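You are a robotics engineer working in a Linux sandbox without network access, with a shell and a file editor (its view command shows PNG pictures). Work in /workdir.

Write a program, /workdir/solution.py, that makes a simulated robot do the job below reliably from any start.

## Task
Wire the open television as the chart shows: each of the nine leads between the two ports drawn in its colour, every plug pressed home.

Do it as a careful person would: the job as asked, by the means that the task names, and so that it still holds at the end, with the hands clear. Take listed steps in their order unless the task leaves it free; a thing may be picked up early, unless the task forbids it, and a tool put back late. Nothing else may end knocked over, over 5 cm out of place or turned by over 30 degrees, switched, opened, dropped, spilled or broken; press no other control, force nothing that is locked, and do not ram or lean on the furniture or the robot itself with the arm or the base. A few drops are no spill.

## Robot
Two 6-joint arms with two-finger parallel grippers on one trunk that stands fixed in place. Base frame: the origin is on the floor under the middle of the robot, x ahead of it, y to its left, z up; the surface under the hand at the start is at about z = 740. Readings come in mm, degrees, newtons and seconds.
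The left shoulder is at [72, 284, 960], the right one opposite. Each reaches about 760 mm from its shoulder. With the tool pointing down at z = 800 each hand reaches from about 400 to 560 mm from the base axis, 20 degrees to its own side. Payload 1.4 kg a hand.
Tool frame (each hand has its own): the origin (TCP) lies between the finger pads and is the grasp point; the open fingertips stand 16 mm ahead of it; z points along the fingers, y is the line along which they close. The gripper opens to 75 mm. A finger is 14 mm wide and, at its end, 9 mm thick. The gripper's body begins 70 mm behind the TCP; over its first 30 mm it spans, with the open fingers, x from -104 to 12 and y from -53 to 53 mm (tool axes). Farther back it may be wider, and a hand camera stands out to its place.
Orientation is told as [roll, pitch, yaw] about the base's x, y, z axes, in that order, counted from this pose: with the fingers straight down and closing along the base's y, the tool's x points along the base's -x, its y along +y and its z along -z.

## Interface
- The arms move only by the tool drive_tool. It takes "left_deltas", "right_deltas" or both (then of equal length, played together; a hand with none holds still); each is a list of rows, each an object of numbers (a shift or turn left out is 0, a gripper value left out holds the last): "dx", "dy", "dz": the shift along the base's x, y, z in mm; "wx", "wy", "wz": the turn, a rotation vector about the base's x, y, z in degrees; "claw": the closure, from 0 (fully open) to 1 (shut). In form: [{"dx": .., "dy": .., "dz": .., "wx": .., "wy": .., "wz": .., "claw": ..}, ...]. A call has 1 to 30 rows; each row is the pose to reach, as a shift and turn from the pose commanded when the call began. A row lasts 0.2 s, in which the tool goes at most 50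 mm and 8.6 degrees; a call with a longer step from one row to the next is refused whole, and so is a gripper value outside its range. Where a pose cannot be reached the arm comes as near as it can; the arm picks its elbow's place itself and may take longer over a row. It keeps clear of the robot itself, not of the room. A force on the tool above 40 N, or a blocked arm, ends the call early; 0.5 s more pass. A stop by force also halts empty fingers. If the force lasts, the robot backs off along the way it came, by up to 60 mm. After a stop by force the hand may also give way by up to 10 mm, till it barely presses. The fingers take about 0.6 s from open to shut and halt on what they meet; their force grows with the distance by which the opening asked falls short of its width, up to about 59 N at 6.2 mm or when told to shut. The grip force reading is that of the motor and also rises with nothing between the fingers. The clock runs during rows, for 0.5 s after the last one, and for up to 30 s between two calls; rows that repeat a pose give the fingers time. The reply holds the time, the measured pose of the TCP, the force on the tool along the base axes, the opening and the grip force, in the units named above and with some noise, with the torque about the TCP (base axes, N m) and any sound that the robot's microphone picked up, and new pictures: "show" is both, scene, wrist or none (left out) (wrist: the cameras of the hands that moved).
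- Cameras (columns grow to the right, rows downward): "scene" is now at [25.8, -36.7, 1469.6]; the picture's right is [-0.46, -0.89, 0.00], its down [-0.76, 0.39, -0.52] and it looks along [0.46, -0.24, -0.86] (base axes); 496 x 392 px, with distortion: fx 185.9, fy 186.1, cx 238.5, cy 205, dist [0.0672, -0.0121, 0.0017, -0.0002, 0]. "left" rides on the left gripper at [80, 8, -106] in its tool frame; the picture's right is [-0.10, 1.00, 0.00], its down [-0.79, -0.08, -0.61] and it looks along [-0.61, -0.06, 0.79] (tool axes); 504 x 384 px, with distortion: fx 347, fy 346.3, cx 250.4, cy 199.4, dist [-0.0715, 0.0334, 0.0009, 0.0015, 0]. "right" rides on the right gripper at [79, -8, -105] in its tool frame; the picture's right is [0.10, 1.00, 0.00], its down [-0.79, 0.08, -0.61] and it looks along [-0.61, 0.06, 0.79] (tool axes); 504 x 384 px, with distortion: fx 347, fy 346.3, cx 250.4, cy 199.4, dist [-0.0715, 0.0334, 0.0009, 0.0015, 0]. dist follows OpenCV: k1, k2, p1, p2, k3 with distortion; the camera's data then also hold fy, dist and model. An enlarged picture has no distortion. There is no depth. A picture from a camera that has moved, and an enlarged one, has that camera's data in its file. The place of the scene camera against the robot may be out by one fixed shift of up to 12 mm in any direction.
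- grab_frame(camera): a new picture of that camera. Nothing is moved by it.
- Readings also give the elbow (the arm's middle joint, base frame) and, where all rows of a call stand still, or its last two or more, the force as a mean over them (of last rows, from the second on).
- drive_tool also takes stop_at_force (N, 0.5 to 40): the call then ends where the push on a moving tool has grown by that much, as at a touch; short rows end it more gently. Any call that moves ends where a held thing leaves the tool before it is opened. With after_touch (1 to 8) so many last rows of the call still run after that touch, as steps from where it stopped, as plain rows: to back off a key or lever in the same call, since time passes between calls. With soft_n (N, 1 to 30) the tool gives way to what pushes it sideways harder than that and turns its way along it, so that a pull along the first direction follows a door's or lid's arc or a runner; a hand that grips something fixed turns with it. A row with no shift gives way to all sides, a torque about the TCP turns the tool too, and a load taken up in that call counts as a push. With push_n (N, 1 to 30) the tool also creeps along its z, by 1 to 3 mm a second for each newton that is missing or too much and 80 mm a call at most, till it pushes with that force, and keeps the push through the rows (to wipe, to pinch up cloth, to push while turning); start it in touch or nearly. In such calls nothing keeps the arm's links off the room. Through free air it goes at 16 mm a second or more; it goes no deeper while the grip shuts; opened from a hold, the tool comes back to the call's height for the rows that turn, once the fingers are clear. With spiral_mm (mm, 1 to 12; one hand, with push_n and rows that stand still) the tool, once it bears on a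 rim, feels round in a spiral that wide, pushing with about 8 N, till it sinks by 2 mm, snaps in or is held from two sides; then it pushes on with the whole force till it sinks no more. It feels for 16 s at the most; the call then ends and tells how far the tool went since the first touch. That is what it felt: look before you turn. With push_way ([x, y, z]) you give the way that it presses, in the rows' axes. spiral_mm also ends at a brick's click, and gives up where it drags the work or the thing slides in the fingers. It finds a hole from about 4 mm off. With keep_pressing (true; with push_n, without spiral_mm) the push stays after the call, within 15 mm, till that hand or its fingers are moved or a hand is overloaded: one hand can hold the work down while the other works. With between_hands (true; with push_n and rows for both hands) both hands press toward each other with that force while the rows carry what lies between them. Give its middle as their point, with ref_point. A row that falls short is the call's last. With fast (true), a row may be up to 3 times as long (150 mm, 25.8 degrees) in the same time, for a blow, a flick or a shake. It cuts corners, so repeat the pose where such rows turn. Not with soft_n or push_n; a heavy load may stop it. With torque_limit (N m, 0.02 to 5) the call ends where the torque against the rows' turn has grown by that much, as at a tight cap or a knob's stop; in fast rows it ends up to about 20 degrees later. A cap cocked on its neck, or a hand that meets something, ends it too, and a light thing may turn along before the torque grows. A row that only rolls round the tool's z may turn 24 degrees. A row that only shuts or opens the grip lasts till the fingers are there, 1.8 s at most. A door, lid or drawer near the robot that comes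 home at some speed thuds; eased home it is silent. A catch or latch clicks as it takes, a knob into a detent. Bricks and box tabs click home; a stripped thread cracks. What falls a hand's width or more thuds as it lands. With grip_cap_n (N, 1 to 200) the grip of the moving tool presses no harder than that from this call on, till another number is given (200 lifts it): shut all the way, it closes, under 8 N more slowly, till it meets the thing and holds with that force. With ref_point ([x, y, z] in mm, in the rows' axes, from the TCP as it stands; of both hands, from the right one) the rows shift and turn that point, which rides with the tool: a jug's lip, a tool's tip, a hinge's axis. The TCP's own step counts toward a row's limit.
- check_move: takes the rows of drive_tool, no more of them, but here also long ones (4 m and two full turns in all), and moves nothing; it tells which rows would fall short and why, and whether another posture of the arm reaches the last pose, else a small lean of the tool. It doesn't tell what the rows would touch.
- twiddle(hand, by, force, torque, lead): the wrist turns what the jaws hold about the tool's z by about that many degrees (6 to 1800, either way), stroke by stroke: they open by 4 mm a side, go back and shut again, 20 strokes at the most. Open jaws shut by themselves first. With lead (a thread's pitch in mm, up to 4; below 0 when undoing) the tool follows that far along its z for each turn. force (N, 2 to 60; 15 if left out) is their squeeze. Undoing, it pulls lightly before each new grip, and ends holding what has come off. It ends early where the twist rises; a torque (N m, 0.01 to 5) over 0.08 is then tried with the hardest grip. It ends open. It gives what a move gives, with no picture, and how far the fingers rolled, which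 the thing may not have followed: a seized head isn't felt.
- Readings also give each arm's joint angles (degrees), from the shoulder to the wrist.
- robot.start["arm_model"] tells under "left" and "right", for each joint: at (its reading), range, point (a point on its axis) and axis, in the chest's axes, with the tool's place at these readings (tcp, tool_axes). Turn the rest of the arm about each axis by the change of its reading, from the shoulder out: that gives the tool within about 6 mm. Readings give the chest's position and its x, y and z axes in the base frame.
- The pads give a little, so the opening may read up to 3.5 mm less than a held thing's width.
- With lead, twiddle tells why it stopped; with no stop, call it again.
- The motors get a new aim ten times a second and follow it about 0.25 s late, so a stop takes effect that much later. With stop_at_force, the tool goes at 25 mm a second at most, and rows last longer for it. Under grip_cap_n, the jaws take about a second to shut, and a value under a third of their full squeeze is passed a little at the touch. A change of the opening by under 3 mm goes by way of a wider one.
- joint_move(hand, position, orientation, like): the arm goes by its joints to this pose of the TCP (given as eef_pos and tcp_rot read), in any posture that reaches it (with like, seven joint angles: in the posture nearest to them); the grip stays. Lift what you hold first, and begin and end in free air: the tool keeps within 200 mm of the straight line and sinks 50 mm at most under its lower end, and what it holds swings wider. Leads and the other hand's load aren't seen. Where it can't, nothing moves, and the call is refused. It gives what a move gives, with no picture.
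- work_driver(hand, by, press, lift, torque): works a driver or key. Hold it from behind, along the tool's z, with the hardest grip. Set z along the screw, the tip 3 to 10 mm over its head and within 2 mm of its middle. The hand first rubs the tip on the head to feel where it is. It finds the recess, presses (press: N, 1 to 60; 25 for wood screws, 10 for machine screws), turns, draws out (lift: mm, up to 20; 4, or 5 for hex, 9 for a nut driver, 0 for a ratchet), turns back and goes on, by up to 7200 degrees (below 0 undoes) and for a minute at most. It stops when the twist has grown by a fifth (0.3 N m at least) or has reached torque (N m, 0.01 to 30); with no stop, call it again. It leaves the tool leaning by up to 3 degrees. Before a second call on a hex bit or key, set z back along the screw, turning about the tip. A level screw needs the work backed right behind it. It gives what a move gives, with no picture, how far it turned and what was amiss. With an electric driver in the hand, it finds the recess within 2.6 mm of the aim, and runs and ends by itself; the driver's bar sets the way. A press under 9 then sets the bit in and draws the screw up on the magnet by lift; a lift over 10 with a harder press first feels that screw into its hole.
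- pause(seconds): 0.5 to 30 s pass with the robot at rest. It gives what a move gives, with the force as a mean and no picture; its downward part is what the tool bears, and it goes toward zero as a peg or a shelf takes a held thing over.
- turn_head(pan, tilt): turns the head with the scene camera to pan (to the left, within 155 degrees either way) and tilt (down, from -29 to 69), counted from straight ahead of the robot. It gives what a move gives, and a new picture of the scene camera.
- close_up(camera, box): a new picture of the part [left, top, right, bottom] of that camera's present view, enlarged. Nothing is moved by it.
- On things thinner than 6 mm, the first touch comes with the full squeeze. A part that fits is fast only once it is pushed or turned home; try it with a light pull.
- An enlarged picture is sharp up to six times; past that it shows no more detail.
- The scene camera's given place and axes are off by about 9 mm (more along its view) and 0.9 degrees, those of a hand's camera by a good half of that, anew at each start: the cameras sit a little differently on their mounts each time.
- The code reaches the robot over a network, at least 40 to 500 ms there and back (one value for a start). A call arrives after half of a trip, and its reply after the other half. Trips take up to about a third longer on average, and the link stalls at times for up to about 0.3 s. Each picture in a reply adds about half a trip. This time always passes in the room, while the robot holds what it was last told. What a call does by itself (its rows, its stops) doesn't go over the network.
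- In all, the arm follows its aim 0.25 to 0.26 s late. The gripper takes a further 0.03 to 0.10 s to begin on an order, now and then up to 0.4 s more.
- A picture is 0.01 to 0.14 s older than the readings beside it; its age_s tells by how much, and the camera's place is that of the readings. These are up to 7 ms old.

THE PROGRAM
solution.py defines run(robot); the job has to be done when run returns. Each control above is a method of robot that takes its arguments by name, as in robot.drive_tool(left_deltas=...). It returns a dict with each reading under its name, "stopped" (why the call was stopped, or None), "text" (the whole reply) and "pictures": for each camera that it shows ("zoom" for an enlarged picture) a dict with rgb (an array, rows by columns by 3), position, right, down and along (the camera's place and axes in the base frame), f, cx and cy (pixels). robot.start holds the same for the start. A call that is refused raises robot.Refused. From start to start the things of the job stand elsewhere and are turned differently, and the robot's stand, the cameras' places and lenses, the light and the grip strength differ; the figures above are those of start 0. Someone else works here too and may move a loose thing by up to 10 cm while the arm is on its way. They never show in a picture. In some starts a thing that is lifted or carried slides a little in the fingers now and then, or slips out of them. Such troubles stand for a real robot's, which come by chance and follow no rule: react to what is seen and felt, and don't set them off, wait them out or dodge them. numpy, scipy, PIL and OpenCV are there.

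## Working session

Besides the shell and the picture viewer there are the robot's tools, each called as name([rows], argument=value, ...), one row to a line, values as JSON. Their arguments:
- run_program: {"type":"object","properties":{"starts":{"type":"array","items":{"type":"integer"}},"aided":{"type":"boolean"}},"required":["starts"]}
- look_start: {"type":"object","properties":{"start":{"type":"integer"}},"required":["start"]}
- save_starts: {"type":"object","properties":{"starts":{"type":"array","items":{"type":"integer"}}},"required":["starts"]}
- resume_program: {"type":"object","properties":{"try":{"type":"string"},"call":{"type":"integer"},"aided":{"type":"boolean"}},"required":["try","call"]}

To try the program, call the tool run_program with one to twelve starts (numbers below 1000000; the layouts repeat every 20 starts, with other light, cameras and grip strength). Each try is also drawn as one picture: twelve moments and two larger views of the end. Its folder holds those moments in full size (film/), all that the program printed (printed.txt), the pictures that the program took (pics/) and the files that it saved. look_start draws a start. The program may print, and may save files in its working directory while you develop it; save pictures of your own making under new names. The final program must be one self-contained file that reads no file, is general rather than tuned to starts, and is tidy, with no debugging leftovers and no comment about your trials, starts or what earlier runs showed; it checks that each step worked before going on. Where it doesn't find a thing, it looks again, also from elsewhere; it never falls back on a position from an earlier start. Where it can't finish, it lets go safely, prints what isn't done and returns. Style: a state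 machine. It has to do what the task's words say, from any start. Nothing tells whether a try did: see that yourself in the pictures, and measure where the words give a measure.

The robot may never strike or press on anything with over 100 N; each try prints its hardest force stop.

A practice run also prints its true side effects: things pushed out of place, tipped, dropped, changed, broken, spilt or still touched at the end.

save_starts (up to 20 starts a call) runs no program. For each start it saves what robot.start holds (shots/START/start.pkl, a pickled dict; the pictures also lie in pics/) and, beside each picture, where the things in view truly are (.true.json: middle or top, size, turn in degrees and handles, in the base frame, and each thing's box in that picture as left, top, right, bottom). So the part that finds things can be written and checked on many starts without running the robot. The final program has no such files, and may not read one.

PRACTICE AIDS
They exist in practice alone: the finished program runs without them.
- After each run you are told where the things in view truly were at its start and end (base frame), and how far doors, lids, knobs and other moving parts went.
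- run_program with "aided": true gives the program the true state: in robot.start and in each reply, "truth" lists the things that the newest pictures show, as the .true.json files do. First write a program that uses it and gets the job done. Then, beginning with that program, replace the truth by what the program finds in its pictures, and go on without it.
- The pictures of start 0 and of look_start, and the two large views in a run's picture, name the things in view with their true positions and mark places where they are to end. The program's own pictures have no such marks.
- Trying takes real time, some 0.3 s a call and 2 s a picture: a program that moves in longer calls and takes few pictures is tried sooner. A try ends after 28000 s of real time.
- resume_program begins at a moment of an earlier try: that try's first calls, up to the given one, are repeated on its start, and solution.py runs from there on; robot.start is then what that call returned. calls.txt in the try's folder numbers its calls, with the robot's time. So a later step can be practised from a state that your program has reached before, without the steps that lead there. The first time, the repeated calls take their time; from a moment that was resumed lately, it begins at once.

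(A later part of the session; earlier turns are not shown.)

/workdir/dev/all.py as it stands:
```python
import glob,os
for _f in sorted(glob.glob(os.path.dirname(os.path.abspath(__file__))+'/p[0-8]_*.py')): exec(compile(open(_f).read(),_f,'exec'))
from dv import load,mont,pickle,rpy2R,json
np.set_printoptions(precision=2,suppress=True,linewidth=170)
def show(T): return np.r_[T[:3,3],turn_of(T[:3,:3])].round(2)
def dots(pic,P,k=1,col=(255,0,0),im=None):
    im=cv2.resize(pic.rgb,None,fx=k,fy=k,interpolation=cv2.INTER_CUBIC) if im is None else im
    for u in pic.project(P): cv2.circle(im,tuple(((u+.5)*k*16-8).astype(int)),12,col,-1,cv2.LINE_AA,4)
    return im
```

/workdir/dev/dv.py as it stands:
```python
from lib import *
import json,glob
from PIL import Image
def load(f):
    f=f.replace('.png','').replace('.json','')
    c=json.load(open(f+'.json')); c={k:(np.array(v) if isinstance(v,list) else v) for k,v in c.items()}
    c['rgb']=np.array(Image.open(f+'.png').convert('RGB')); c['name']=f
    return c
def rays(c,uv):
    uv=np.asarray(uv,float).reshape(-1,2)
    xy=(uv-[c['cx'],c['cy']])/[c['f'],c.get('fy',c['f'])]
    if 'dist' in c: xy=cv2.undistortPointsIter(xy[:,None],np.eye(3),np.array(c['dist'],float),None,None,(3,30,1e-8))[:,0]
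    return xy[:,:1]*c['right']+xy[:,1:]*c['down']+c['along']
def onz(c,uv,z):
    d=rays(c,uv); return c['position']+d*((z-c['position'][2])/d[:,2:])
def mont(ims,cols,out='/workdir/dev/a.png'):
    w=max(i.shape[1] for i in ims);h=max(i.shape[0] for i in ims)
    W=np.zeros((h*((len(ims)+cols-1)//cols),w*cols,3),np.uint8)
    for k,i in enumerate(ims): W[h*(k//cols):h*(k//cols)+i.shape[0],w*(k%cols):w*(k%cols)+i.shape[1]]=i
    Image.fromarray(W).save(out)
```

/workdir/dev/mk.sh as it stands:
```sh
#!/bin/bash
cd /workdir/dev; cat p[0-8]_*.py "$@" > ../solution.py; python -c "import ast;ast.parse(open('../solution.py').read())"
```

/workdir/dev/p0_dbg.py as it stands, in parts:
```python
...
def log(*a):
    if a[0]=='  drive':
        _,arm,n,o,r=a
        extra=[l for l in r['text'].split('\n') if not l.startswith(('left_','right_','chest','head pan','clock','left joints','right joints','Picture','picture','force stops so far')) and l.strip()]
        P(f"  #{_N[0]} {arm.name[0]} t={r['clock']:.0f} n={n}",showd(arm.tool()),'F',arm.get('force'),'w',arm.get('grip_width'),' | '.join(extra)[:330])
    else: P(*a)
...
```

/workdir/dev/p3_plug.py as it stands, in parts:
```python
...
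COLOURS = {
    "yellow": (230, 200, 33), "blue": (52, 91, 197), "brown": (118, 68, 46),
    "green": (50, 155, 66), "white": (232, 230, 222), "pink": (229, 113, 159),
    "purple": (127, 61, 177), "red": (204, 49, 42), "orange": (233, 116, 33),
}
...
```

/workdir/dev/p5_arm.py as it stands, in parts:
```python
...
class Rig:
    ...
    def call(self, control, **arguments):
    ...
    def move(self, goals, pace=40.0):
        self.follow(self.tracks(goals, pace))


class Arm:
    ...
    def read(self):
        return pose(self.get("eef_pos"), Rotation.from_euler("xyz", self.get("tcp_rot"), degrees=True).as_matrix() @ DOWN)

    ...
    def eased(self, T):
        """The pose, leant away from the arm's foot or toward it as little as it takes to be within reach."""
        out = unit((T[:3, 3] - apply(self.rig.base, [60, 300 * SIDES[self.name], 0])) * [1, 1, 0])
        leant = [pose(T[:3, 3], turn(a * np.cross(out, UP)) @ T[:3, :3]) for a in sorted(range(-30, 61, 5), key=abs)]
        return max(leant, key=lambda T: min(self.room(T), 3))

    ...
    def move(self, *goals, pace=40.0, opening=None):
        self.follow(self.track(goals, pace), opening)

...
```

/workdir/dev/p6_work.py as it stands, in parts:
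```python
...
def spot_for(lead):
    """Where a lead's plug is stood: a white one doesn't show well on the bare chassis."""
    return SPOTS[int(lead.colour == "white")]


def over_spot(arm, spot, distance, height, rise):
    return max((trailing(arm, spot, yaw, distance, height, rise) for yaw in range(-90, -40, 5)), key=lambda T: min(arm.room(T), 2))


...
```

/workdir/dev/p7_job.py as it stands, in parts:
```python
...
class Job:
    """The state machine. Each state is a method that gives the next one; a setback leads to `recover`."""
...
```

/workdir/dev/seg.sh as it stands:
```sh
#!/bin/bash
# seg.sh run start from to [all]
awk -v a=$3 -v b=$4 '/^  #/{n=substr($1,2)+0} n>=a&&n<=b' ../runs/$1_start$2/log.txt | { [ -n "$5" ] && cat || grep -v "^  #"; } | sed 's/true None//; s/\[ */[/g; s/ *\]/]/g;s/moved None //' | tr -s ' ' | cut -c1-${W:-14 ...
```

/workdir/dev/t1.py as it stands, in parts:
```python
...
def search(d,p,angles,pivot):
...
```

```bash
cd /workdir/dev; for a in "82 655 700" "91 578 625" "99 160 205" "99 465 500" "99 1205 1262" "84 285 320"; do echo == $a; W=170 ./seg.sh 056 $a | grep -E "close|wrong|truth|STATE (take|stand)|SETB|held"; done; python kv.py 056 82:670:close 82:680:close 91:592:close 91:602:close 99:175:close 99:185:close 99:474:close 99:480:close 99:1222:close 99:1238:close 84:300:close 89:316:close
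```

```text
== 82 655 700
STATE stand yellow 1290.0
 held 661 a -92.89 grip [20.7 0.2 16.6] moved [3.7 0.4 -0.2] sh 0.81 tilt 78.99 true 75
 truth standing [([419.0, -80.0, 782.0], 148.0, 57), ([401.0, -238.0, 866.0], -175.0, 55)]
STATE take yellow 1304.0
 close 671 [58.6 -53.6 -17.7] tilt 44.62 hd -99.9 moved [15. -7.4 -3.5 6.8 -32.1 1.8] sh 0.0 true 68
SETBACK take its plug isn't where it should be
STATE take yellow 1325.0
 close 681 [90.1 -90.1 -17.7] tilt 47.07 hd -109.5 moved [-20.7 24.1 4.1 12.4 -33.8 8.8] sh 0.31 true 68
SETBACK take its plug isn't where it should be
STATE stand yellow 1354.1
 held 689 a -88.64 grip [20.7 0.2 16.1] moved [0.9 -0.2 -0.1] sh 0.91 tilt 70.08 true 70
 truth standing [([377.0, -94.0, 781.0], -169.0, 26), ([400.0, -236.0, 865.0], -175.0, 60)]
STATE take yellow 1363.8
 close 698 [67.9 -81. -17.7] tilt 24.18 hd -82.05 moved [-11.8 1.9 2.2 -2.4 -12.2 -7.9] sh 0.71 true 25
 wrong -8.97
 close 700 [67.5 -78.6 -17.7] tilt 20.26 hd -83.33 moved [2.2 -0. -1. 0.5 3.9 1.9] sh 0.75 true 25
== 91 578 625
STATE stand red 1201.4
 held 584 a -88.85 grip [18.7 -0.2 11.9] moved [0.3 0.1 0.3] sh 0.9 tilt 72.43 
 truth standing []
STATE take red 1212.4
 close 593 [53.7 -90.4 -17.7] tilt 26.82 hd 87.58 moved [-21. -12.3 4.2 -2.1 38.8 -2.7] sh 0.34 true 70
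SETBACK take its plug isn't where it should be
STATE take red 1232.6
 close 603 [57.3 -94.6 -17.7] tilt 21.11 hd 88.93 moved [-25.1 -8.7 5. 0.2 33.1 1.9] sh 0.34 true 69
SETBACK take its plug isn't where it should be
STATE stand red 1261.7
 held 611 a -93.45 grip [18.3 0.2 13.1] moved [-0.3 0.2 0.4] sh 0.86 tilt 79.0 true 10
 truth standing [([366.0, -114.0, 782.0], -171.0, 14)]
STATE take red 1271.0
 close 620 [62.7 -67.8 -17.7] tilt 13.09 hd -85.86 moved [1.1 -3.3 -0.5 -0.9 -1.1 -7.7] sh 0.77 true 14
 wrong 1.95
 close 622 [62.3 -69.9 -17.7] tilt 13.13 hd -80.57 moved [-2. -0.6 0.5 -1.2 -0.1 -0.8] sh 0.84 true 14
 close 624 [62.1 -69.5 -17.7] tilt 9.5 hd -77.28 moved [0.5 -0.2 -0.1 -0.5 3.6 -0.4] sh 0.87 true 14
 close 626 [61.3 -69.6 -17.7] tilt 9.43 hd -77.98 moved [0. -0.7 -0. 0.1 0.1 0.3] sh 0.89 true 14
== 99 160 205
STATE stand brown 361.4
 held 167 a -88.21 grip [21.3 -0.2 14.9] moved [3.4 -0.1 -0.8] sh 0.82 tilt 71.88 true 73
 truth standing [([281.0, -19.0, 782.0], -166.0, 8), ([317.0, -176.0, 859.0], -176.0, 63)]
STATE take brown 372.8
 close 176 [40.5 -43.8 -17.7] tilt 46.89 hd -94.93 moved [23.6 -25.5 -8.9 6.2 -26.3 -10.6] sh 0.47 true 69
 wrong -23.78
SETBACK take its plug doesn't stand upright
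STATE take brown 393.2
 close 186 [41.6 -91.9 -17.7] tilt 45.93 hd -82.07 moved [-22. -24.4 6.4 -5.8 -28.6 -0.6] sh 0.07 true 69
SETBACK take its plug isn't where it should be
STATE stand brown 421.8
 held 194 a -92.3 grip [20.6 -0.1 16.6] moved [0.4 0.3 0.7] sh 0.85 tilt 78.21 true 76
 truth standing [([302.0, -20.0, 782.0], -168.0, 15), ([315.0, -174.0, 859.0], -177.0, 60)]
STATE take brown 431.6
 close 203 [66.5 -68.2 -17.7] tilt 20.43 hd -84.67 moved [0.7 0.5 -0.5 -1.6 -3.5 -8.1] sh 0.67 true 15
 wrong -0.35
 close 205 [65.6 -67.6 -17.7] tilt 22.71 hd -80.89 moved [0.6 -0.9 -0.2 -1.3 -2.3 0.1] sh 0.63 true 15
== 99 465 500
 truth standing [([306.0, -23.0, 782.0], -168.0, 15), ([320.0, -179.0, 857.0], -176.0, 65)]
STATE take blue 915.5
 close 474 [70. -71.4 -17.7] tilt 17.27 hd -80.99 moved [-2.4 4. 0.2 -2.3 -5.3 -9.2] sh 0.82 true 14
 wrong -2.07
 close 476 [69. -66. -17.7] tilt 18.99 hd -85.37 moved [5.2 -0.1 -1.6 1.4 -1.7 2.] sh 0.68 true 14
 close 478 [69.7 -63.8 -17.7] tilt 20.3 hd -80.03 moved [1.9 1. -0.7 -1.8 -1.3 -1.4] sh 0.44 true 14
 close 480 [69.8 -62.5 -17.7] tilt 24.73 hd -81.46 moved [1.2 0.4 -0.5 0.5 -4.4 0.5] sh 0.51 true 14
SETBACK take the fingers missed its plug
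STATE take blue 950.7
 close 491 [69.7 -60.8 -17.7] tilt 4.81 hd -97.8 moved [7.9 3.7 -2. 0.2 7.3 -7.5] sh 0.64 true 2
 wrong 10.23
 close 493 [69.7 -61.1 -17.7] tilt 3.11 hd -61.16 moved [-0.2 0. 0. -2.4 1.7 -2.] sh 0.68 true 1
 close 495 [70. -59.8 -17.7] tilt 2.7 hd -45.89 moved [1.2 0.5 -0.1 -0.5 0.7 -0.3] sh 0.76 true 1
 close 498 [69.8 -59.2 -17.7] tilt 2.25 hd 49.01 moved [0.6 -0.1 -0. -0.2 3.6 -0.5] sh 0.65 true 1
== 99 1205 1262
STATE stand green 2329.9
 held 1208 a -93.79 grip [20.3 -0.5 14.2] moved [1. 0.1 0.2] sh 0.9 tilt 78.88 true 72
 truth standing [([304.0, -13.0, 782.0], -172.0, 4), ([318.0, -182.0, 855.0], -176.0, 55)]
STATE take green 2341.3
 close 1217 [67.3 -57.3 -17.7] tilt 0.45 hd 161.61 moved [11.4 1.3 -2.7 0. 12.2 -4.] sh 0.66 true 4
 wrong 15.14
 close 1220 [66.3 -53.3 -17.7] tilt 12.61 hd 88.56 moved [4. -0.6 -1. -2.6 27.5 0.3] sh 0.53 true 2
 wrong 27.6
 close 1223 [66.5 -48.6 -17.7] tilt 9.25 hd 91.22 moved [4.6 0.5 -0.7 -0.5 17.9 1.] sh 0.64 true 25
 wrong 24.25
SETBACK take its plug doesn't stand upright
STATE take green 2374.1
 close 1233 [66.9 -48.2 -17.7] tilt 9.71 hd 87.04 moved [20.3 0.9 -4.6 -0.6 21.7 -0.4] sh 0.62 true 25
 wrong 24.7
 close 1236 [66.2 -56.7 -17.7] tilt 29.96 hd -87.76 moved [-8.4 -0.8 1.7 -0.1 -18.4 -2.7] sh 0.85 true 46
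 wrong -14.94
 close 1239 [68.1 -70.6 -17.7] tilt 43.82 hd -84.41 moved [-13.5 1.1 3.6 -0.9 -28.8 -2.5] sh 0.74 true 32
 wrong -28.69
SETBACK take its plug doesn't stand upright
STATE stand green 2416.4
 held 1247 a -91.43 grip [20.3 -0.3 14.1] moved [0.6 0.1 -0.] sh 0.89 tilt 73.94 true 68
 truth standing [([306.0, -36.0, 782.0], -171.0, 18), ([317.0, -187.0, 855.0], -176.0, 55)]
STATE take green 2426.0
 close 1256 [68.8 -84.6 -17.7] tilt 18.91 hd -81.64 moved [-15.4 2.8 3. -2.3 -6.9 -6.6] sh 0.77 true 18
 wrong -3.72
 close 1258 [68.4 -82.3 -17.7] tilt 20.92 hd -85.55 moved [2.3 -0.1 -0.8 1.3 -2. -0.] sh 0.75 true 18
 close 1260 [68.2 -81.1 -17.7] tilt 21.61 hd -87.31 moved [1.1 -0.1 -0.4 0.7 -0.7 1.2] sh 0.73 true 18
 close 1262 [67.8 -81.7 -17.7] tilt 22.59 hd -89.11 moved [-0.5 -0.4 0.2 0.7 -0.9 0.9] sh 0.66 true 18
== 84 285 320
 close 291 [68.2 -7.8 -11.2] tilt 3.55 hd -81.69 moved [16.8 0.2 -3.9 -0.9 8.5 -5.2] sh 0.7 true 3
 wrong 11.49
 close 294 [68.7 -5. -11.2] tilt 2.54 hd -83.99 moved [2.6 0.8 -0.7 -0.7 12.5 1.9] sh 0.72 true 0
 wrong 12.47
 close 297 [67.2 -17.2 -11.2] tilt 30.13 hd -95.09 moved [-11.7 -2.3 3.2 3. -15. 5.2] sh 0.76 true 11
 wrong -15.03
 close 299 [65. -33.2 -11.2] tilt 37.38 hd -98.08 moved [-13.8 -1.4 8.1 1.9 -7.2 3.8] sh 0.5 true 11
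 close 301 [67.4 -31.8 -11.2] tilt 34.89 hd -85.35 moved [-12.6 0.9 7.3 -5.2 -4.8 -3.9] sh 0.46 true 11
SETBACK take its plug isn't where it should be
STATE take white 627.5
 close 311 [67.2 -14.2 -11.2] tilt 25.18 hd -93.3 moved [10.5 -0.8 -2.5 1.3 -13.2 0.8] sh 0.71 true 11
 wrong -10.15
 close 313 [66.5 -12.5 -11.2] tilt 18.66 hd -101.16 moved [1.5 -0.8 -0.7 2.5 6.7 4.6] sh 0.49 true 11
 close 315 [66.9 -9.4 -11.2] tilt 9.18 hd -99.33 moved [2.9 0.1 -1. -1.5 9.4 -4.9] sh 0.56 true 11
 close 318 [65.7 -14.8 -11.2] tilt 22.82 hd -101.41 moved [-5.4 -1.1 0.9 2.7 -13.4 0.2] sh 0.46 true 11
```

View /workdir/dev/a.png

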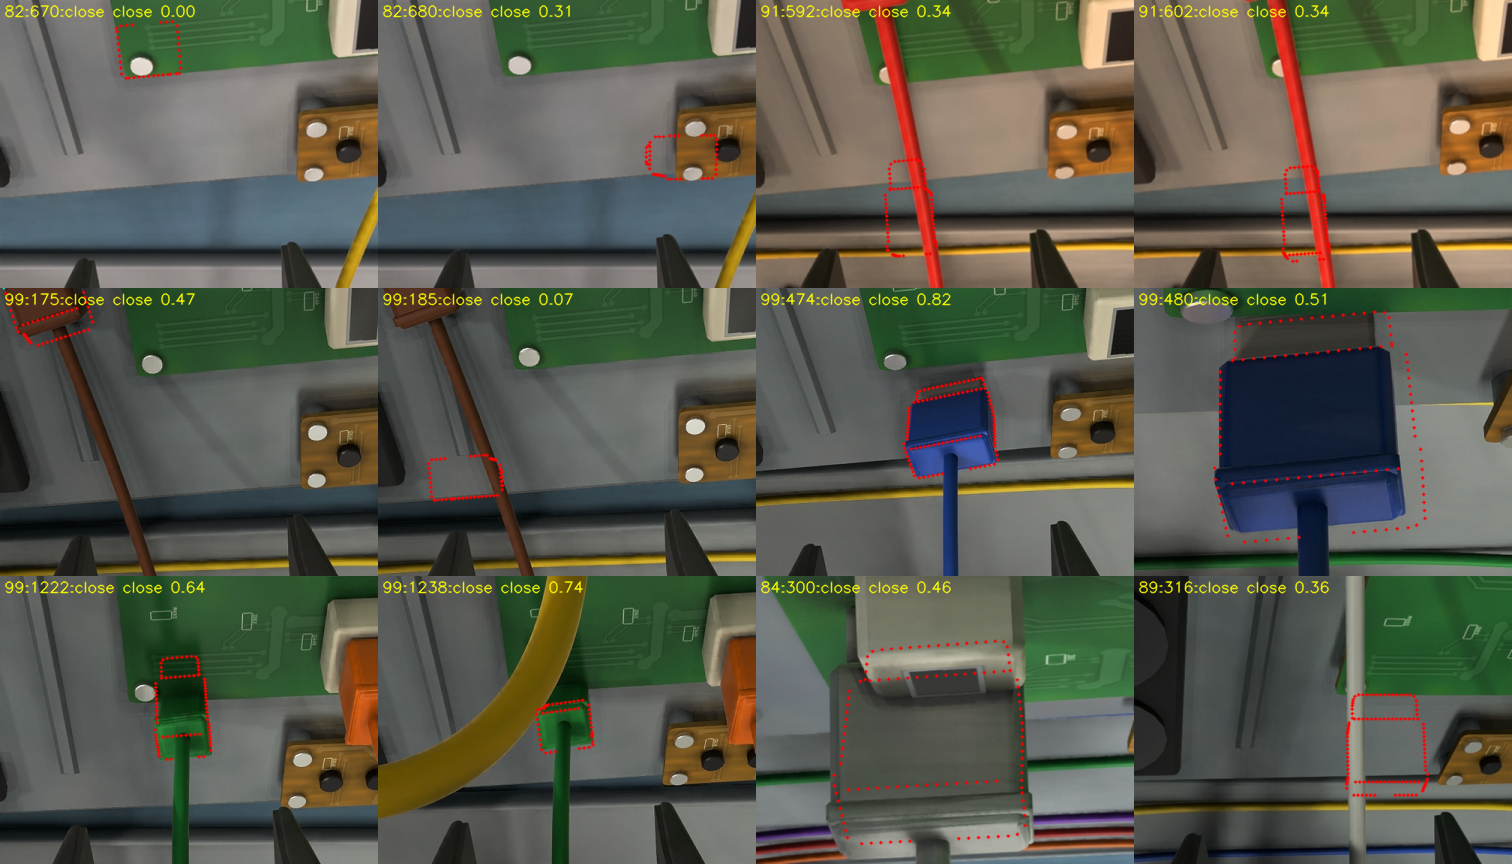

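```bash
cd /workdir/dev; cat lp.py; ls ../runs/056_start89 | head -5; ls ../runs/056_start89/pics | sed -n 1,5p; W=170 ./seg.sh 056 89 300 316 all; sed -n 300,312p ../runs/056_start89/calls.txt | cut -c1-150
```

```text
# lp.py RUN s:call ... -> montage of the pictures taken by those calls
import sys,glob,json,re,cv2,numpy as np
def picof(run,s,n):
    d=f'/workdir/runs/{run}_start{s}';k=0
    calls=[l.split() for l in open(d+'/calls.txt') if l[0].isdigit()]
    idx=[int(c[0]) for c in calls if c[3] in('grab_frame','close_up','turn_head')]
    fs=[f for f in sorted(glob.glob(d+'/pics/*.png')) if not f.split('/')[-1].startswith('000')]
    return fs[[i for i,v in enumerate(idx) if v<=n][-1]]
if __name__=='__main__':
    ims=[]
    for a in sys.argv[2:]:
        s,n=a.split(':');f=picof(sys.argv[1],s,int(n));im=cv2.resize(cv2.imread(f),(378,288),interpolation=cv2.INTER_AREA);cv2.putText(im,a+' '+f.split('/')[-1],(4,16),0,.5,(0,255,255),1,cv2.LINE_AA);ims.append(im)
    while len(ims)%4: ims.append(0*ims[0])
    cv2.imwrite('a.png',np.vstack([np.hstack(ims[i:i+4]) for i in range(0,len(ims),4)]))
calls.txt
film
film.png
k0050lying.pkl
k0053lying.pkl
000_left.json
000_left.png
000_right.json
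000_right.png
000_scene.json
 #302 r t=630 n=15 [75.8 -115.2 213.3 43.1 43. -82.8] F [0.2 -0.3 -1.5] w 13.7 
 #303 r t=635 n=20 [74.8 -197.2 75.1 54. 54.8 -77.5] F [-1.3 0.7 2.2] w 13.7 
 truth standing [([268.0, -43.0, 789.0], -160.0, 0), ([279.0, -187.0, 868.0], -177.0, 21)]
STATE take white 635.1
angle 12
 #304 l t=641 n=26 [99.2 62.2 150.1 -18.8 -18.9 -88.1] F [2.6 -1. 1.2] w 49.5 
sight left 20 [12.2 -2.6 -5.8 0.5 3.1 0.] 0.88
 #306 l t=644 n=7 [70.6 5.9 72.2 -19.3 -19.5 -88.5] F [-0.1 -0.1 1.4] w 49.5 
sight left 0 [2.2 1.6 1.5 -0. 0.6 0.6] 0.83
 #308 l t=647 n=11 [69.2 5.2 64.6 -19.3 -19.1 -88.4] F [-0.5 0.9 -0.5] w 39.8 
 #309 l t=650 n=11 [67.5 4. 64.2 -19. -18.8 -88.7] F [-1. -0.2 0.3] w 39.8 
 close 310 [59.6 -29.2 -11.2] tilt 1.6 hd -99.04 moved [-4.1 -8.4 0.6 -1.5 10.4 -19.4] sh 0.78 true 0
 wrong 13.42
 #311 r t=654 n=3 [72.2 -182.8 74.1 54.2 54.9 -77.7] F [1.1 -2.8 -2.4] w 13.7 
 #312 l t=658 n=13 [57. 1.9 61.8 -20.5 -19.6 -68.9] F [1.1 -0.3 -0.1] w 39.8 
 #313 l t=660 n=11 [55.2 4.1 61.8 -20.5 -19.4 -68.7] F [-0.2 -0.2 1.6] w 39.8 
 close 314 [46.8 -54.8 -11.2] tilt 8.93 hd 2.74 moved [-19.1 -20.3 6.7 -13.1 12.2 7.] sh 0.41 true 54
 wrong 15.43
 #315 r t=664 n=3 [67. -165.5 74.2 53.8 54.8 -77.8] F [0.7 -2.1 -0.9] w 13.7 
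 #316 l t=667 n=12 [31.7 -22.4 61.8 -14.7 -27.8 -74.] F [0.1 0.8 -0.4] w 39.8 
 close 317 [65.4 -62.3 -11.2] tilt 12.83 hd 68.54 moved [-11.2 15.9 4.8 -1.4 27.1 6.4] sh 0.36 true 55
SETBACK take its plug isn't where it should be
STATE recover white 667.3

300 626.3 s grab_frame
301 626.6 s close_up
302 630.5 s drive_tool
303 635.1 s drive_tool
304 641.2 s drive_tool
305 641.4 s grab_frame
306 643.6 s drive_tool
307 643.7 s grab_frame
308 646.7 s drive_tool
309 649.5 s drive_tool
310 649.7 s close_up
311 654.2 s drive_tool
312 657.5 s drive_tool
```

```bash
cd /workdir/dev; cat > tk2.py <<'E'
import glob,re,pickle
from all import *
import collections
out=[]
for d in sorted(glob.glob('/workdir/runs/056_start*')):
    L=open(d+'/log.txt').read().split('STATE ')
    for i,seg in enumerate(L):
        if seg.startswith('take ') and L[i-1].startswith('stand') and L[i-2].startswith('pick'):
            ns=re.findall(r'  close (\d+)',seg);ok='SETBACK' not in seg
            w=[float(x) for x in re.findall(r'wrong (\S+)',seg)];ang=int(re.search(r'angle (\S+)',seg)[1])
            ks=[pickle.load(open(f'{d}/k{int(n):04d}close.pkl','rb')) for n in ns]
            ti=[np.degrees(np.arctan2(k['P'][1,2],-k['P'][2,2])) for k in ks]
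            h=re.findall(r'  held \d+ a (\S+) .*?sh (\S+)',L[i+1]) if ok else []
            st=re.search(r'truth standing (.*)',L[i-1])[1];st=eval(st);st=min(st,key=lambda t:t[0][2])[2] if st else None
            out.append((d[-2:],ks[0]['col'][:3],int(ns[0]),ok,ang,len(w),st,ks[0]['P'][:2,3].round(),np.round(ti),[k['truth'] and k['truth'][2] for k in ks][-1],np.round([k['share'] for k in ks],1),h[-1] if h else None))
print(collections.Counter((o[5],o[3]) for o in out))
for o in out:
    if o[5]!=1 or not o[3] or abs(float(o[-1][0])-o[4])>9: print(*o)
print(collections.Counter((o[1],o[4]) for o in out))
X=np.array([o[7] for o in out if o[1]!='whi']);print(np.percentile(X,[0,5,25,50,75,95,100],axis=0))
for c in COLOURS: print(c,[tuple(map(int,(*o[7],o[8][0]))) for o in out if o[1]==c[:3]])
E
python tk2.py
```

```text
Counter({(1, True): 57, (2, True): 39, (3, True): 5, (0, False): 2, (3, False): 2, (1, False): 2, (2, False): 1})
80 pin 73 True 18 2 None [ 65. -54.] [ 19. -12.  -7.  -7.  -7.] None [0.7 0.8 0.8 0.8 0.9] ('17.4', '0.65')
80 bro 208 True -3 2 5 [ 62. -60.] [ -3. -16. -17. -17. -21.] 18 [0.7 0.8 0.9 0.8 0.7] ('-5.51', '0.8')
80 blu 430 True 18 2 3 [ 66. -60.] [ -3.  -6.  -5. -12.  -6.] 9 [0.7 0.8 0.8 0.7 0.9] ('25.4', '0.7')
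80 red 535 True 9 2 None [ 62. -61.] [ -0. -10.  -5. -10.  -6.] None [0.8 0.8 0.8 0.8 0.8] ('9.82', '0.49')
80 pur 643 True 18 2 None [ 65. -60.] [ -3. -10.  -6. -12.  -7.] None [0.7 0.7 0.8 0.7 0.9] ('20.28', '0.67')
80 yel 753 True 9 2 2 [ 67. -58.] [ 6. -9. -5. -8. -5.] 10 [0.7 0.6 0.8 0.8 0.8] ('5.24', '0.59')
80 gre 952 True 3 1 0 [ 68. -61.] [-5. -2. -6.  5.] 1 [0.7 0.7 0.6 0.7] ('-11.75', '0.66')
82 pin 58 True 18 2 None [ 67. -57.] [  7. -12. -11. -14. -19.] None [0.7 0.7 0.7 0.7 0.8] ('15.75', '0.79')
82 bro 159 True 9 1 0 [ 69. -61.] [ -9.   1.   3. -12.] 7 [0.7 0.6 0.7 0.8] ('-2.85', '0.86')
82 whi 256 True 18 3 9 [ 69. -15.] [  6. -27. -18. -20. -14. -20.] 18 [0.7 0.8 0.9 0.6 0.5 0.7] ('12.88', '0.8')
82 yel 671 False 9 0 57 [ 59. -54.] [-44.] 68 [0.] None
82 ora 813 True 18 2 None [ 69. -56.] [ 8. -8. -6. -5. -9.] None [0.8 0.8 0.9 0.9 0.9] ('12.17', '0.72')
82 gre 917 True 6 2 5 [ 67. -55.] [ 10. -17.  -3. -10.  -2.] 10 [0.7 0.7 0.8 0.8 0.7] ('10.41', '0.58')
83 pin 77 True 18 2 None [ 65. -59.] [  5. -15. -12. -12. -13.] None [0.7 0.7 0.7 0.7 0.6] ('12.09', '0.71')
83 bro 191 True 3 2 1 [ 66. -60.] [ -2. -12. -13. -18.  -5.] 9 [0.7 0.6 0.8 0.7 0.7] ('11.21', '0.71')
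83 whi 301 True 18 2 7 [59. -8.] [  4. -20.  -4.  -9. -14.] 7 [0.7 0.7 0.6 0.7 0.5] ('18.46', '0.69')
83 blu 399 True 18 2 0 [ 62. -58.] [  5. -13. -11. -11. -11.] 16 [0.7 0.7 0.8 0.8 0.8] ('16.0', '0.54')
83 red 506 True 12 2 None [ 66. -55.] [  8.  -9. -11.  -6.  -7.] None [0.7 0.6 0.7 0.8 0.8] ('6.18', '0.65')
84 pin 69 True 18 2 None [ 69. -59.] [-0. -5. -4.  9.  1.] None [0.7 0.7 0.8 0.7 0.5] ('-14.44', '0.64')
84 whi 291 False 18 3 8 [68. -8.] [ -4.  -3. -30. -37. -35.] 11 [0.7 0.7 0.8 0.5 0.5] None
84 pur 669 True 18 2 7 [ 69. -56.] [ 1. -6. -0.  2. -3.] 8 [0.8 0.6 0.8 0.7 0.7] ('14.52', '0.66')
84 gre 1041 True 6 2 3 [ 63. -54.] [ 14. -12. -10. -10. -15.] 15 [0.7 0.8 0.7 0.8 0.8] ('1.16', '0.64')
85 pin 86 True 18 2 None [ 61. -59.] [ -2. -17. -11. -14. -20.] None [0.8 0.7 0.8 0.7 0.7] ('14.8', '0.74')
85 bro 207 True -3 2 6 [ 61. -61.] [ -7. -15. -16. -16. -17.] 15 [0.8 0.9 0.9 0.8 0.8] ('-3.68', '0.77')
85 whi 314 True 18 1 15 [ 70. -20.] [-14. -14. -16. -28.] 14 [1.  0.8 0.6 0.6] ('8.96', '0.57')
85 blu 419 True 18 2 0 [ 65. -57.] [-2. -9. -6. -7. -7.] 11 [0.8 0.8 0.9 0.8 0.9] ('13.06', '0.76')
85 yel 739 True 12 2 0 [ 65. -55.] [  8. -14.  -7.  -7.  -8.] 13 [0.7 0.7 0.8 0.8 0.8] ('11.05', '0.69')
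87 bro 167 True -6 2 32 [ 50. -88.] [-35. -22. -22. -21. -24.] 21 [0.9 0.8 0.9 0.9 0.7] ('-11.91', '0.85')
87 whi 268 True 15 1 15 [ 70. -19.] [-14. -15. -20. -20.] 14 [0.9 0.8 0.8 0.6] ('25.63', '0.81')
87 yel 697 True 12 1 2 [ 67. -63.] [ -9. -10. -11.  -3.] 1 [0.7 0.7 0.8 0.7] ('22.01', '0.75')
89 pin 75 True 18 2 None [ 63. -57.] [ -2. -10.  -8.  -8. -10.] None [0.9 0.8 0.8 0.7 0.8] ('10.44', '0.75')
89 bro 186 True -15 2 6 [ 60. -60.] [ -4. -21. -26. -24. -22.] 24 [0.7 0.7 0.7 0.9 0.8] ('14.88', '0.48')
89 whi 310 False 12 2 0 [ 60. -29.] [-2.  0. 12.] 55 [0.8 0.4 0.4] None
89 blu 499 True 18 2 5 [ 58. -61.] [-4. -8. -7. -9. -9.] 10 [0.7 0.8 0.8 0.8 0.8] ('16.82', '0.73')
89 red 605 True -3 2 None [ 63. -60.] [ -5. -19. -16. -14. -19.] None [0.8 0.7 0.8 0.8 0.8] ('-4.73', '0.69')
89 pur 751 True 18 2 None [ 63. -60.] [ -1. -10.  -6. -10.  -6.] None [0.7 0.7 0.8 0.7 0.8] ('18.05', '0.63')
89 yel 859 True -6 2 4 [ 64. -56.] [  2. -12. -15. -13. -19.] 18 [0.6 0.6 0.9 0.7 0.9] ('-13.25', '0.97')
89 ora 977 True 6 2 None [ 63. -60.] [ -2. -14. -17.  -7. -15.] None [0.7 0.6 0.8 0.8 0.8] ('-2.58', '0.81')
89 gre 1094 True -3 3 6 [ 63. -58.] [ -3.  -4. -21. -21. -24. -20.] 24 [0.7 0.7 0.8 0.8 0.8 0.7] ('-0.18', '0.72')
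91 pin 67 True 18 2 None [ 60. -57.] [ -2. -10. -12.  -8. -10.] None [0.9 0.7 0.7 0.7 0.7] ('14.47', '0.64')
91 whi 287 True 18 2 11 [63. -6.] [ -1.  -9.  -8. -10.  -4.] 7 [0.7 0.8 0.7 0.6 0.4] ('17.71', '0.66')
91 blu 408 True 18 3 6 [ 66. -60.] [-2. 27.  2. -5. -2. -5.] 35 [0.7 0.7 0.5 0.5 0.5 0.4] ('6.07', '0.59')
91 red 593 False 15 0 None [ 54. -90.] [27.] 70 [0.3] None
92 whi 298 True 18 1 8 [ 72. -20.] [ -9.  -8. -11. -16.] 3 [0.8 0.9 0.7 0.5] ('35.83', '0.6')
92 yel 742 True 9 1 9 [ 71. -72.] [ -8.  -7.  -3. -11.] 10 [0.7 0.8 0.8 0.9] ('-0.71', '0.73')
94 pin 56 True 18 2 None [ 73. -55.] [  7. -21. -20. -16. -18.] None [0.7 0.8 0.9 0.9 0.7] ('17.7', '0.73')
94 bro 183 True -6 2 4 [ 72. -60.] [ -7. -19. -18. -15. -22.] 22 [0.8 0.6 0.7 0.7 1. ] ('-9.66', '0.68')
98 pin 73 True 18 2 None [ 67. -54.] [ 11. -15. -11. -14. -13.] None [0.7 0.8 0.7 0.8 0.8] ('18.39', '0.67')
98 bro 191 True -12 3 0 [ 66. -59.] [ -1. -16. -30. -31. -32. -14.] 38 [0.6 0.7 0.7 0.7 0.7 0.6] ('6.28', '0.59')
98 whi 298 True 18 1 11 [ 68. -23.] [-10. -11. -18.  -7.] 10 [0.9 0.7 0.6 0.5] ('27.06', '0.67')
98 pur 871 True 18 2 None [ 66. -55.] [ 2. -7. -2. -1. -4.] None [0.8 0.7 0.8 0.6 0.6] ('9.27', '0.61')
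98 yel 976 True 12 2 5 [ 63. -56.] [ 10.  -7. -12.  -3. -15.] 12 [0.6 0.5 0.7 0.8 0.8] ('2.23', '0.72')
98 gre 1245 True 12 2 0 [ 69. -55.] [ 11.  -9. -10.  -7.  -9.] 12 [0.8 0.8 0.8 0.8 0.8] ('6.81', '0.77')
99 pin 75 True 18 2 None [ 68. -59.] [-3. -7.  7. -4. -7.] None [0.8 0.8 0.6 0.6 0.7] ('10.28', '0.74')
99 bro 176 False -6 1 8 [ 40. -44.] [-47.] 69 [0.5] None
99 whi 347 True 18 2 8 [69. -6.] [-3. -4. -2.  5.  4.] 2 [0.8 0.8 0.7 0.7 0.6] ('15.42', '0.67')
99 blu 474 False 18 1 15 [ 70. -71.] [-17. -19. -20. -24.] 14 [0.8 0.7 0.4 0.5] None
99 red 586 True 9 1 None [ 69. -62.] [-12. -17. -23. -30.] None [0.7 0.7 0.6 0.5] ('-4.78', '0.56')
99 pur 913 True 18 3 None [ 73. -52.] [ 14. -29. -20. -20. -24. -31.] None [0.6 0.6 0.5 0.8 0.6 0.6] ('9.38', '0.73')
99 gre 1217 False 9 3 4 [ 67. -57.] [ 0. 13.  9.] 25 [0.7 0.5 0.6] None
Counter({('pin', 18): 12, ('blu', 18): 12, ('pur', 18): 11, ('ora', 18): 11, ('whi', 18): 10, ('yel', 12): 8, ('gre', 6): 6, ('red', 12): 5, ('bro', -6): 4, ('yel', 9): 3, ('bro', -3): 2, ('red', 9): 2, ('gre', 3): 2, ('bro', 3): 2, ('red', 15): 2, ('gre', 9): 2, ('bro', 9): 1, ('whi', 15): 1, ('red', 6): 1, ('bro', -15): 1, ('whi', 12): 1, ('red', -3): 1, ('yel', -6): 1, ('ora', 6): 1, ('gre', -3): 1, ('bro', 12): 1, ('pur', 21): 1, ('bro', -12): 1, ('red', 3): 1, ('gre', 12): 1})
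[[ 40.   -90.  ]
 [ 58.75 -74.25]
 [ 63.   -67.  ]
 [ 66.   -61.  ]
 [ 69.   -58.  ]
 [ 73.   -54.  ]
 [ 78.   -44.  ]]
yellow [(67, -58, 6), (59, -54, -44), (63, -62, -5), (71, -72, -9), (65, -55, 8), (67, -63, -9), (64, -56, 2), (57, -61, -11), (71, -72, -8), (73, -62, -8), (63, -56, 10), (67, -58, -4)]
blue [(66, -60, -3), (73, -68, -14), (62, -58, 5), (62, -69, -11), (65, -57, -2), (67, -60, -7), (58, -61, -4), (66, -60, -2), (71, -74, -15), (72, -68, -14), (67, -67, -6), (70, -71, -17)]
brown [(62, -60, -3), (69, -61, -9), (66, -60, -2), (66, -74, -17), (61, -61, -7), (50, -88, -35), (60, -60, -4), (63, -60, -8), (78, -81, -18), (72, -60, -7), (66, -59, -1), (40, -44, -47)]
green [(68, -61, -5), (67, -55, 10), (71, -61, -8), (63, -54, 14), (68, -60, -7), (67, -61, -8), (63, -58, -3), (66, -60, -7), (68, -76, -15), (66, -61, -10), (69, -55, 11), (67, -57, 0)]
white [(71, -11, -10), (69, -15, 6), (59, -8, 4), (68, -8, -4), (70, -20, -14), (70, -19, -14), (60, -29, -2), (63, -6, -1), (72, -20, -9), (72, -22, -11), (68, -23, -10), (69, -6, -3)]
pink [(65, -54, 19), (67, -57, 7), (65, -59, 5), (69, -59, 0), (61, -59, -2), (63, -61, -12), (63, -57, -2), (60, -57, -2), (74, -66, -9), (73, -55, 7), (67, -54, 11), (68, -59, -3)]
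purple [(65, -60, -3), (70, -68, -16), (66, -60, -8), (69, -56, 1), (63, -67, -15), (64, -64, -12), (63, -60, -1), (64, -59, -10), (68, -70, -16), (72, -67, -14), (66, -55, 2), (73, -52, 14)]
red [(62, -61, 0), (68, -69, -17), (66, -55, 8), (73, -74, -16), (59, -62, -9), (62, -58, -7), (63, -60, -5), (54, -90, 27), (69, -70, -12), (70, -67, -13), (66, -70, -15), (69, -62, -12)]
orange [(71, -69, -14), (69, -56, 8), (68, -61, -9), (69, -75, -14), (66, -62, -7), (66, -64, -12), (63, -60, -2), (63, -64, -13), (69, -72, -15), (71, -64, -6), (68, -72, -10), (71, -65, -13)]
```

```bash
cd /workdir/dev; for s in 80 82 89 99; do grep -n -A3 "STATE stand" ../runs/056_start$s/log.txt | grep -oE "#[0-9]+" | awk 'NR%1==0' | head -12 | tr '\n' ' '; echo; done; python lp.py 056 89:300 82:660 91:583 99:166 80:61 80:177 80:290 99:463
```

```text
#62 #196 #316 #419 #524 #631 #743 #843 #941 
#47 #148 #245 #362 #456 #558 #659 #687 #802 #906 
#63 #175 #299 #336 #360 #381 #401 #421 #444 #488 #594 #741 
#64 #165 #192 #336 #462 #574 #718 #741 #762 #785 #809 #830 
```

View /workdir/dev/a.png

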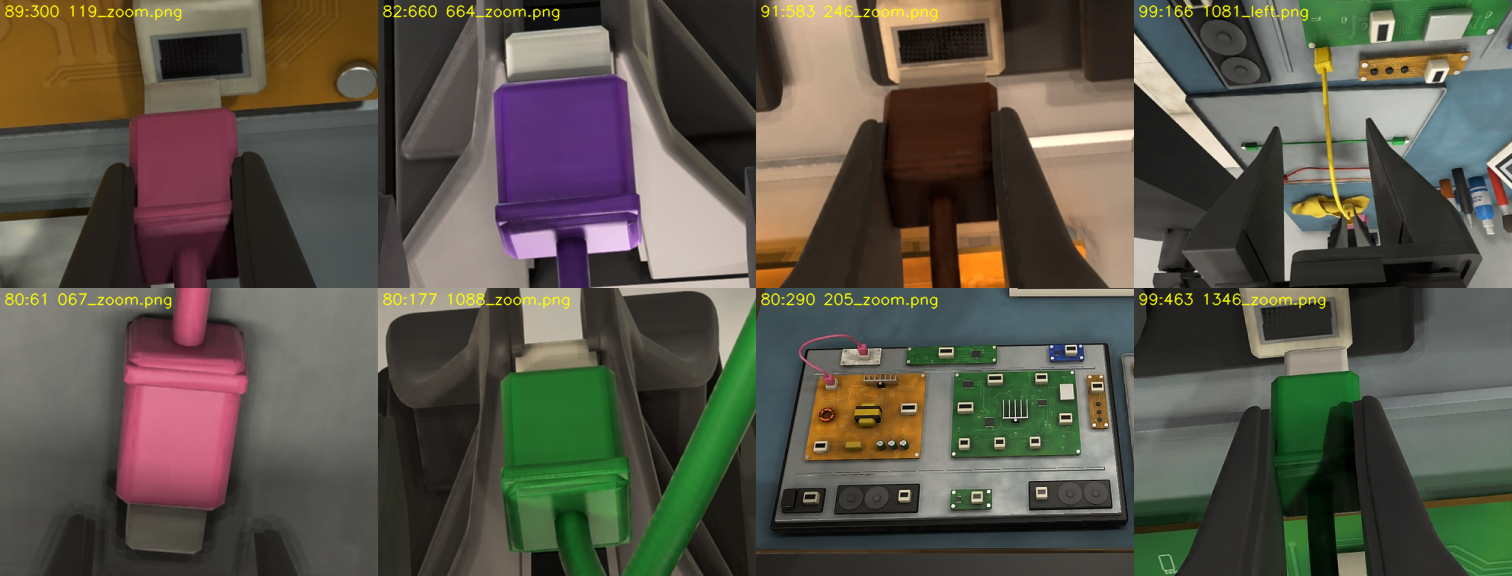

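```bash
cd /workdir/dev; sed -i "s|fs=\[f for f in sorted(glob.glob(d+'/pics/\*.png'))|fs=[f for f in sorted(glob.glob(d+'/pics/*.png'),key=lambda f:int(f.split('/')[-1].split('_')[0]))|" lp.py; ls ../runs/056_start89/pics/*.png | wc -l; grep -cE "grab_frame|close_up|turn_head" ../runs/056_start89/calls.txt; ls ../runs/056_start89/pics/*.png | sed 's|.*/||' | sort -n | head -20 | tr '\n' ' '; python lp.py 056 89:300 82:660 91:583 99:166 80:63 80:197 80:317 99:463
```

```text
405
402
000_left.png 000_right.png 000_scene.png 005_scene.png 006_scene.png 007_zoom.png 008_scene.png 009_zoom.png 012_right.png 014_right.png 030_scene.png 031_zoom.png 034_right.png 036_right.png 052_scene.png 053_zoom.png 054_scene.png 055_zoom.png 056_scene.png 057_zoom.png 
```

View /workdir/dev/a.png

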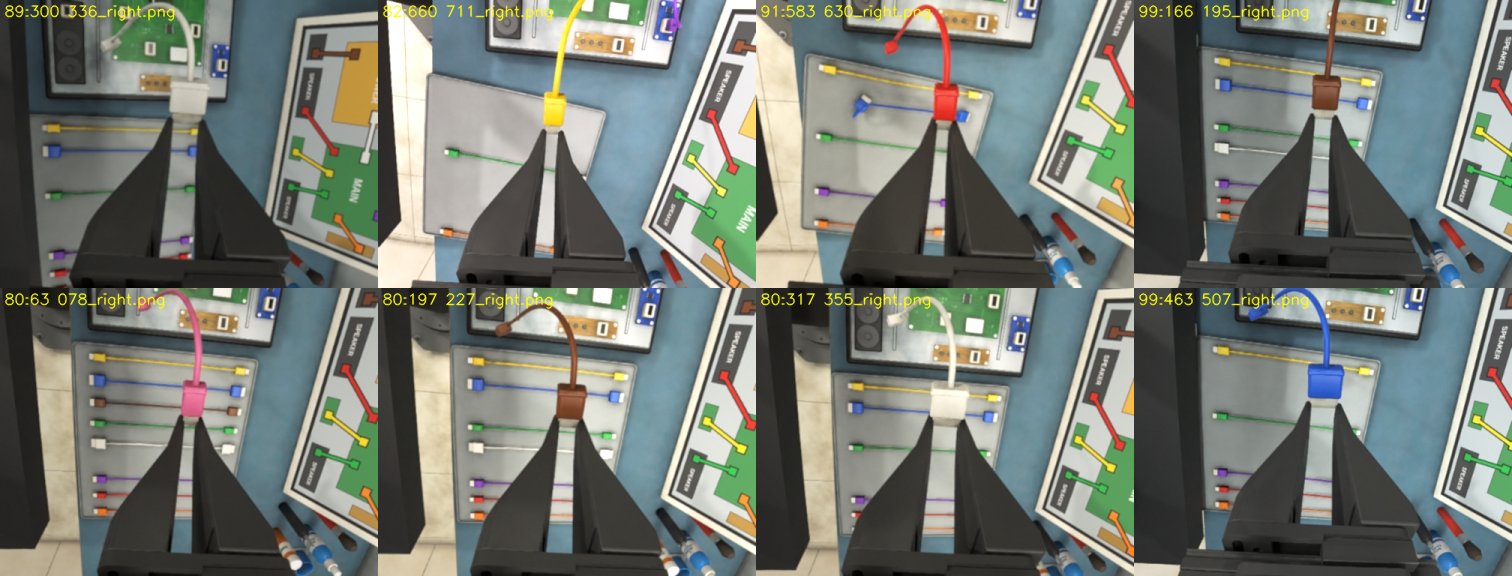

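```bash
cd /workdir/dev; cat > e38.py <<'E'

def ONLY(seed):
    return [('brown',),('red',),('yellow',),('blue',)][seed//3%4]
def stand_plug(arm, lead):
    spot = spot_for(lead)
    arm.move(arm.eased(over_spot(arm, spot, 53, 260, 28)), pace=25)
    out=[]
    for k in range(8):
        for j in range(4):
            r=arm.rig.call('grab_frame',camera='right')
            out.append((arm.rig.call('pause',seconds=0.5)['clock'] if j==3 else None,r['pictures']['right']['rgb']))
        if k>1: arm.rig.call('pause',seconds=1.0)
    pickle.dump(out,open('swing.pkl','wb'))
    raise KeyboardInterrupt
def run(robot):
    try: Job(robot).run()
    except KeyboardInterrupt: pass
E
./mk.sh e38.py
```

```text
(no output)
```

run_program(starts=[82,91,99], aided=true)

```text
start 82: the program ran to its end; ended at 145 s after 93 calls; force stops 0; side effects: tw red b is still touched; picture: runs/057_start82/film.png
truly, at the start (base frame, mm): yellow lead middle [391.0, -218.0, 746.0]; yellow plug middle [278.0, -211.0, 748.0], turned -94.0 degrees; blue lead middle [389.0, -253.0, 746.0]; blue plug middle [276.0, -246.0, 748.0], turned -94.0 degrees; blue plug middle [501.0, -261.0, 748.0], turned -94.0 degrees; brown lead middle [386.0, -288.0, 746.0]; brown plug middle [274.0, -280.0, 748.0], turned -94.0 degrees; brown plug middle [499.0, -296.0, 748.0], turned -94.0 degrees; green lead middle [384.0, -323.0, 746.0]; green plug middle [271.0, -315.0, 748.0], turned -94.0 degrees; green plug middle [497.0, -331.0, 748.0], turned -94.0 degrees; white lead middle [382.0, -358.0, 746.0]; white plug middle [269.0, -350.0, 748.0], turned -94.0 degrees; white plug middle [494.0, -366.0, 748.0], turned -94.0 degrees; pink lead middle [379.0, -393.0, 746.0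]; pink plug middle [266.0, -385.0, 748.0], turned -94.0 degrees
truly, at the end (base frame, mm): yellow lead middle [344.0, -215.0, 746.0]; yellow plug middle [231.0, -209.0, 748.0], turned -93.0 degrees; yellow plug middle [457.0, -221.0, 748.0], turned -93.0 degrees; blue lead middle [342.0, -249.0, 746.0]; blue plug middle [229.0, -244.0, 748.0], turned -93.0 degrees; blue plug middle [455.0, -255.0, 748.0], turned -93.0 degrees; brown lead middle [340.0, -285.0, 746.0]; brown plug middle [227.0, -279.0, 748.0], turned -93.0 degrees; brown plug middle [453.0, -291.0, 748.0], turned -93.0 degrees; green lead middle [339.0, -320.0, 746.0]; green plug middle [226.0, -314.0, 748.0], turned -93.0 degrees; green plug middle [451.0, -325.0, 748.0], turned -93.0 degrees; white lead middle [337.0, -355.0, 746.0]; white plug middle [224.0, -349.0, 748.0], turned -93.0 degrees; white plug middle [449.0, -360.0, 748.0], turned -93.0 degrees; pink lead middle [335.0, -389.0, 746.0]

start 91: the program ran to its end; ended at 138 s after 91 calls; force stops 0; side effects: tw brown b is still touched; picture: runs/057_start91/film.png
truly, at the start (base frame, mm): yellow lead middle [401.0, -225.0, 746.0]; yellow plug middle [289.0, -212.0, 748.0], turned -97.0 degrees; yellow plug middle [513.0, -239.0, 748.0], turned -97.0 degrees; blue lead middle [397.0, -260.0, 746.0]; blue plug middle [285.0, -246.0, 748.0], turned -97.0 degrees; blue plug middle [509.0, -273.0, 748.0], turned -97.0 degrees; brown lead middle [393.0, -295.0, 746.0]; brown plug middle [280.0, -281.0, 748.0], turned -97.0 degrees; brown plug middle [505.0, -308.0, 748.0], turned -97.0 degrees; green lead middle [388.0, -329.0, 746.0]; green plug middle [276.0, -316.0, 748.0], turned -97.0 degrees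; green plug middle [501.0, -343.0, 748.0], turned -97.0 degrees; white lead middle [384.0, -364.0, 746.0]; white plug middle [272.0, -351.0, 748.0], turned -97.0 degrees; white plug middle [496.0, -378.0, 748.0], turned -97.0 degrees; pink lead middle [380.0, -399.0, 746.0]
truly, at the end (base frame, mm): yellow lead middle [362.0, -221.0, 746.0]; yellow plug middle [249.0, -208.0, 748.0], turned -96.0 degrees; yellow plug middle [474.0, -233.0, 748.0], turned -96.0 degrees; blue lead middle [358.0, -256.0, 746.0]; blue plug middle [245.0, -243.0, 748.0], turned -96.0 degrees; blue plug middle [470.0, -268.0, 748.0], turned -96.0 degrees; brown lead middle [365.0, -135.0, 956.0]; brown plug middle [360.0, -122.0, 846.0], turned -159.0 degrees; brown plug middle [374.0, -185.0, 1026.0], turned -177.0 degrees; green lead middle [350.0, -325.0, 746.0]; green plug middle [238.0, -313.0, 748.0], turned -96.0 degrees; green plug middle [462.0, -337.0, 748.0], turned -96.0 degrees; white lead middle [346.0, -360.0, 746.0]; white plug middle [234.0, -348.0, 748.0], turned -96.0 degrees; white plug middle [459.0, -372.0, 748.0], turned -96.0 degrees; pink lead middle [342.0, -395.0, 746.0]

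start 99: the program ran to its end; ended at 187 s after 108 calls; force stops 0; side effects: tw blue b is still touched; picture: runs/057_start99/film.png
truly, at the start (base frame, mm): yellow lead middle [338.0, -115.0, 746.0]; yellow plug middle [225.0, -115.0, 748.0], turned -90.0 degrees; yellow plug middle [451.0, -115.0, 748.0], turned -90.0 degrees; blue lead middle [338.0, -150.0, 746.0]; blue plug middle [225.0, -150.0, 748.0], turned -90.0 degrees; blue plug middle [451.0, -150.0, 748.0], turned -90.0 degrees; brown lead middle [338.0, -185.0, 746.0]; brown plug middle [225.0, -185.0, 748.0], turned -90.0 degrees; brown plug middle [451.0, -185.0, 748.0], turned -90.0 degrees; green lead middle [338.0, -220.0, 746.0]; green plug middle [225.0, -220.0, 748.0], turned -90.0 degrees; green plug middle [451.0, -220.0, 748.0], turned -90.0 degrees; white lead middle [338.0, -255.0, 746.0]; white plug middle [225.0, -255.0, 748.0], turned -90.0 degrees; white plug middle [451.0, -255.0, 748.0], turned -90.0 degrees; pink lead middle [338.0, -290.0, 746.0]
truly, at the end (base frame, mm): yellow lead middle [297.0, -113.0, 746.0]; yellow plug middle [184.0, -112.0, 748.0], turned -91.0 degrees; yellow plug middle [410.0, -113.0, 748.0], turned -90.0 degrees; blue lead middle [306.0, -43.0, 953.0]; blue plug middle [300.0, -30.0, 842.0], turned -165.0 degrees; blue plug middle [316.0, -94.0, 1022.0], turned -176.0 degrees; brown lead middle [298.0, -182.0, 746.0]; brown plug middle [185.0, -182.0, 748.0], turned -91.0 degrees; brown plug middle [411.0, -182.0, 748.0], turned -90.0 degrees; green lead middle [298.0, -218.0, 746.0]; green plug middle [185.0, -217.0, 748.0], turned -90.0 degrees; green plug middle [411.0, -217.0, 748.0], turned -90.0 degrees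; white lead middle [298.0, -253.0, 746.0]; white plug middle [185.0, -252.0, 748.0], turned -90.0 degrees; white plug middle [411.0, -252.0, 748.0], turned -90.0 degrees; pink lead middle [298.0, -288.0, 746.0]
```

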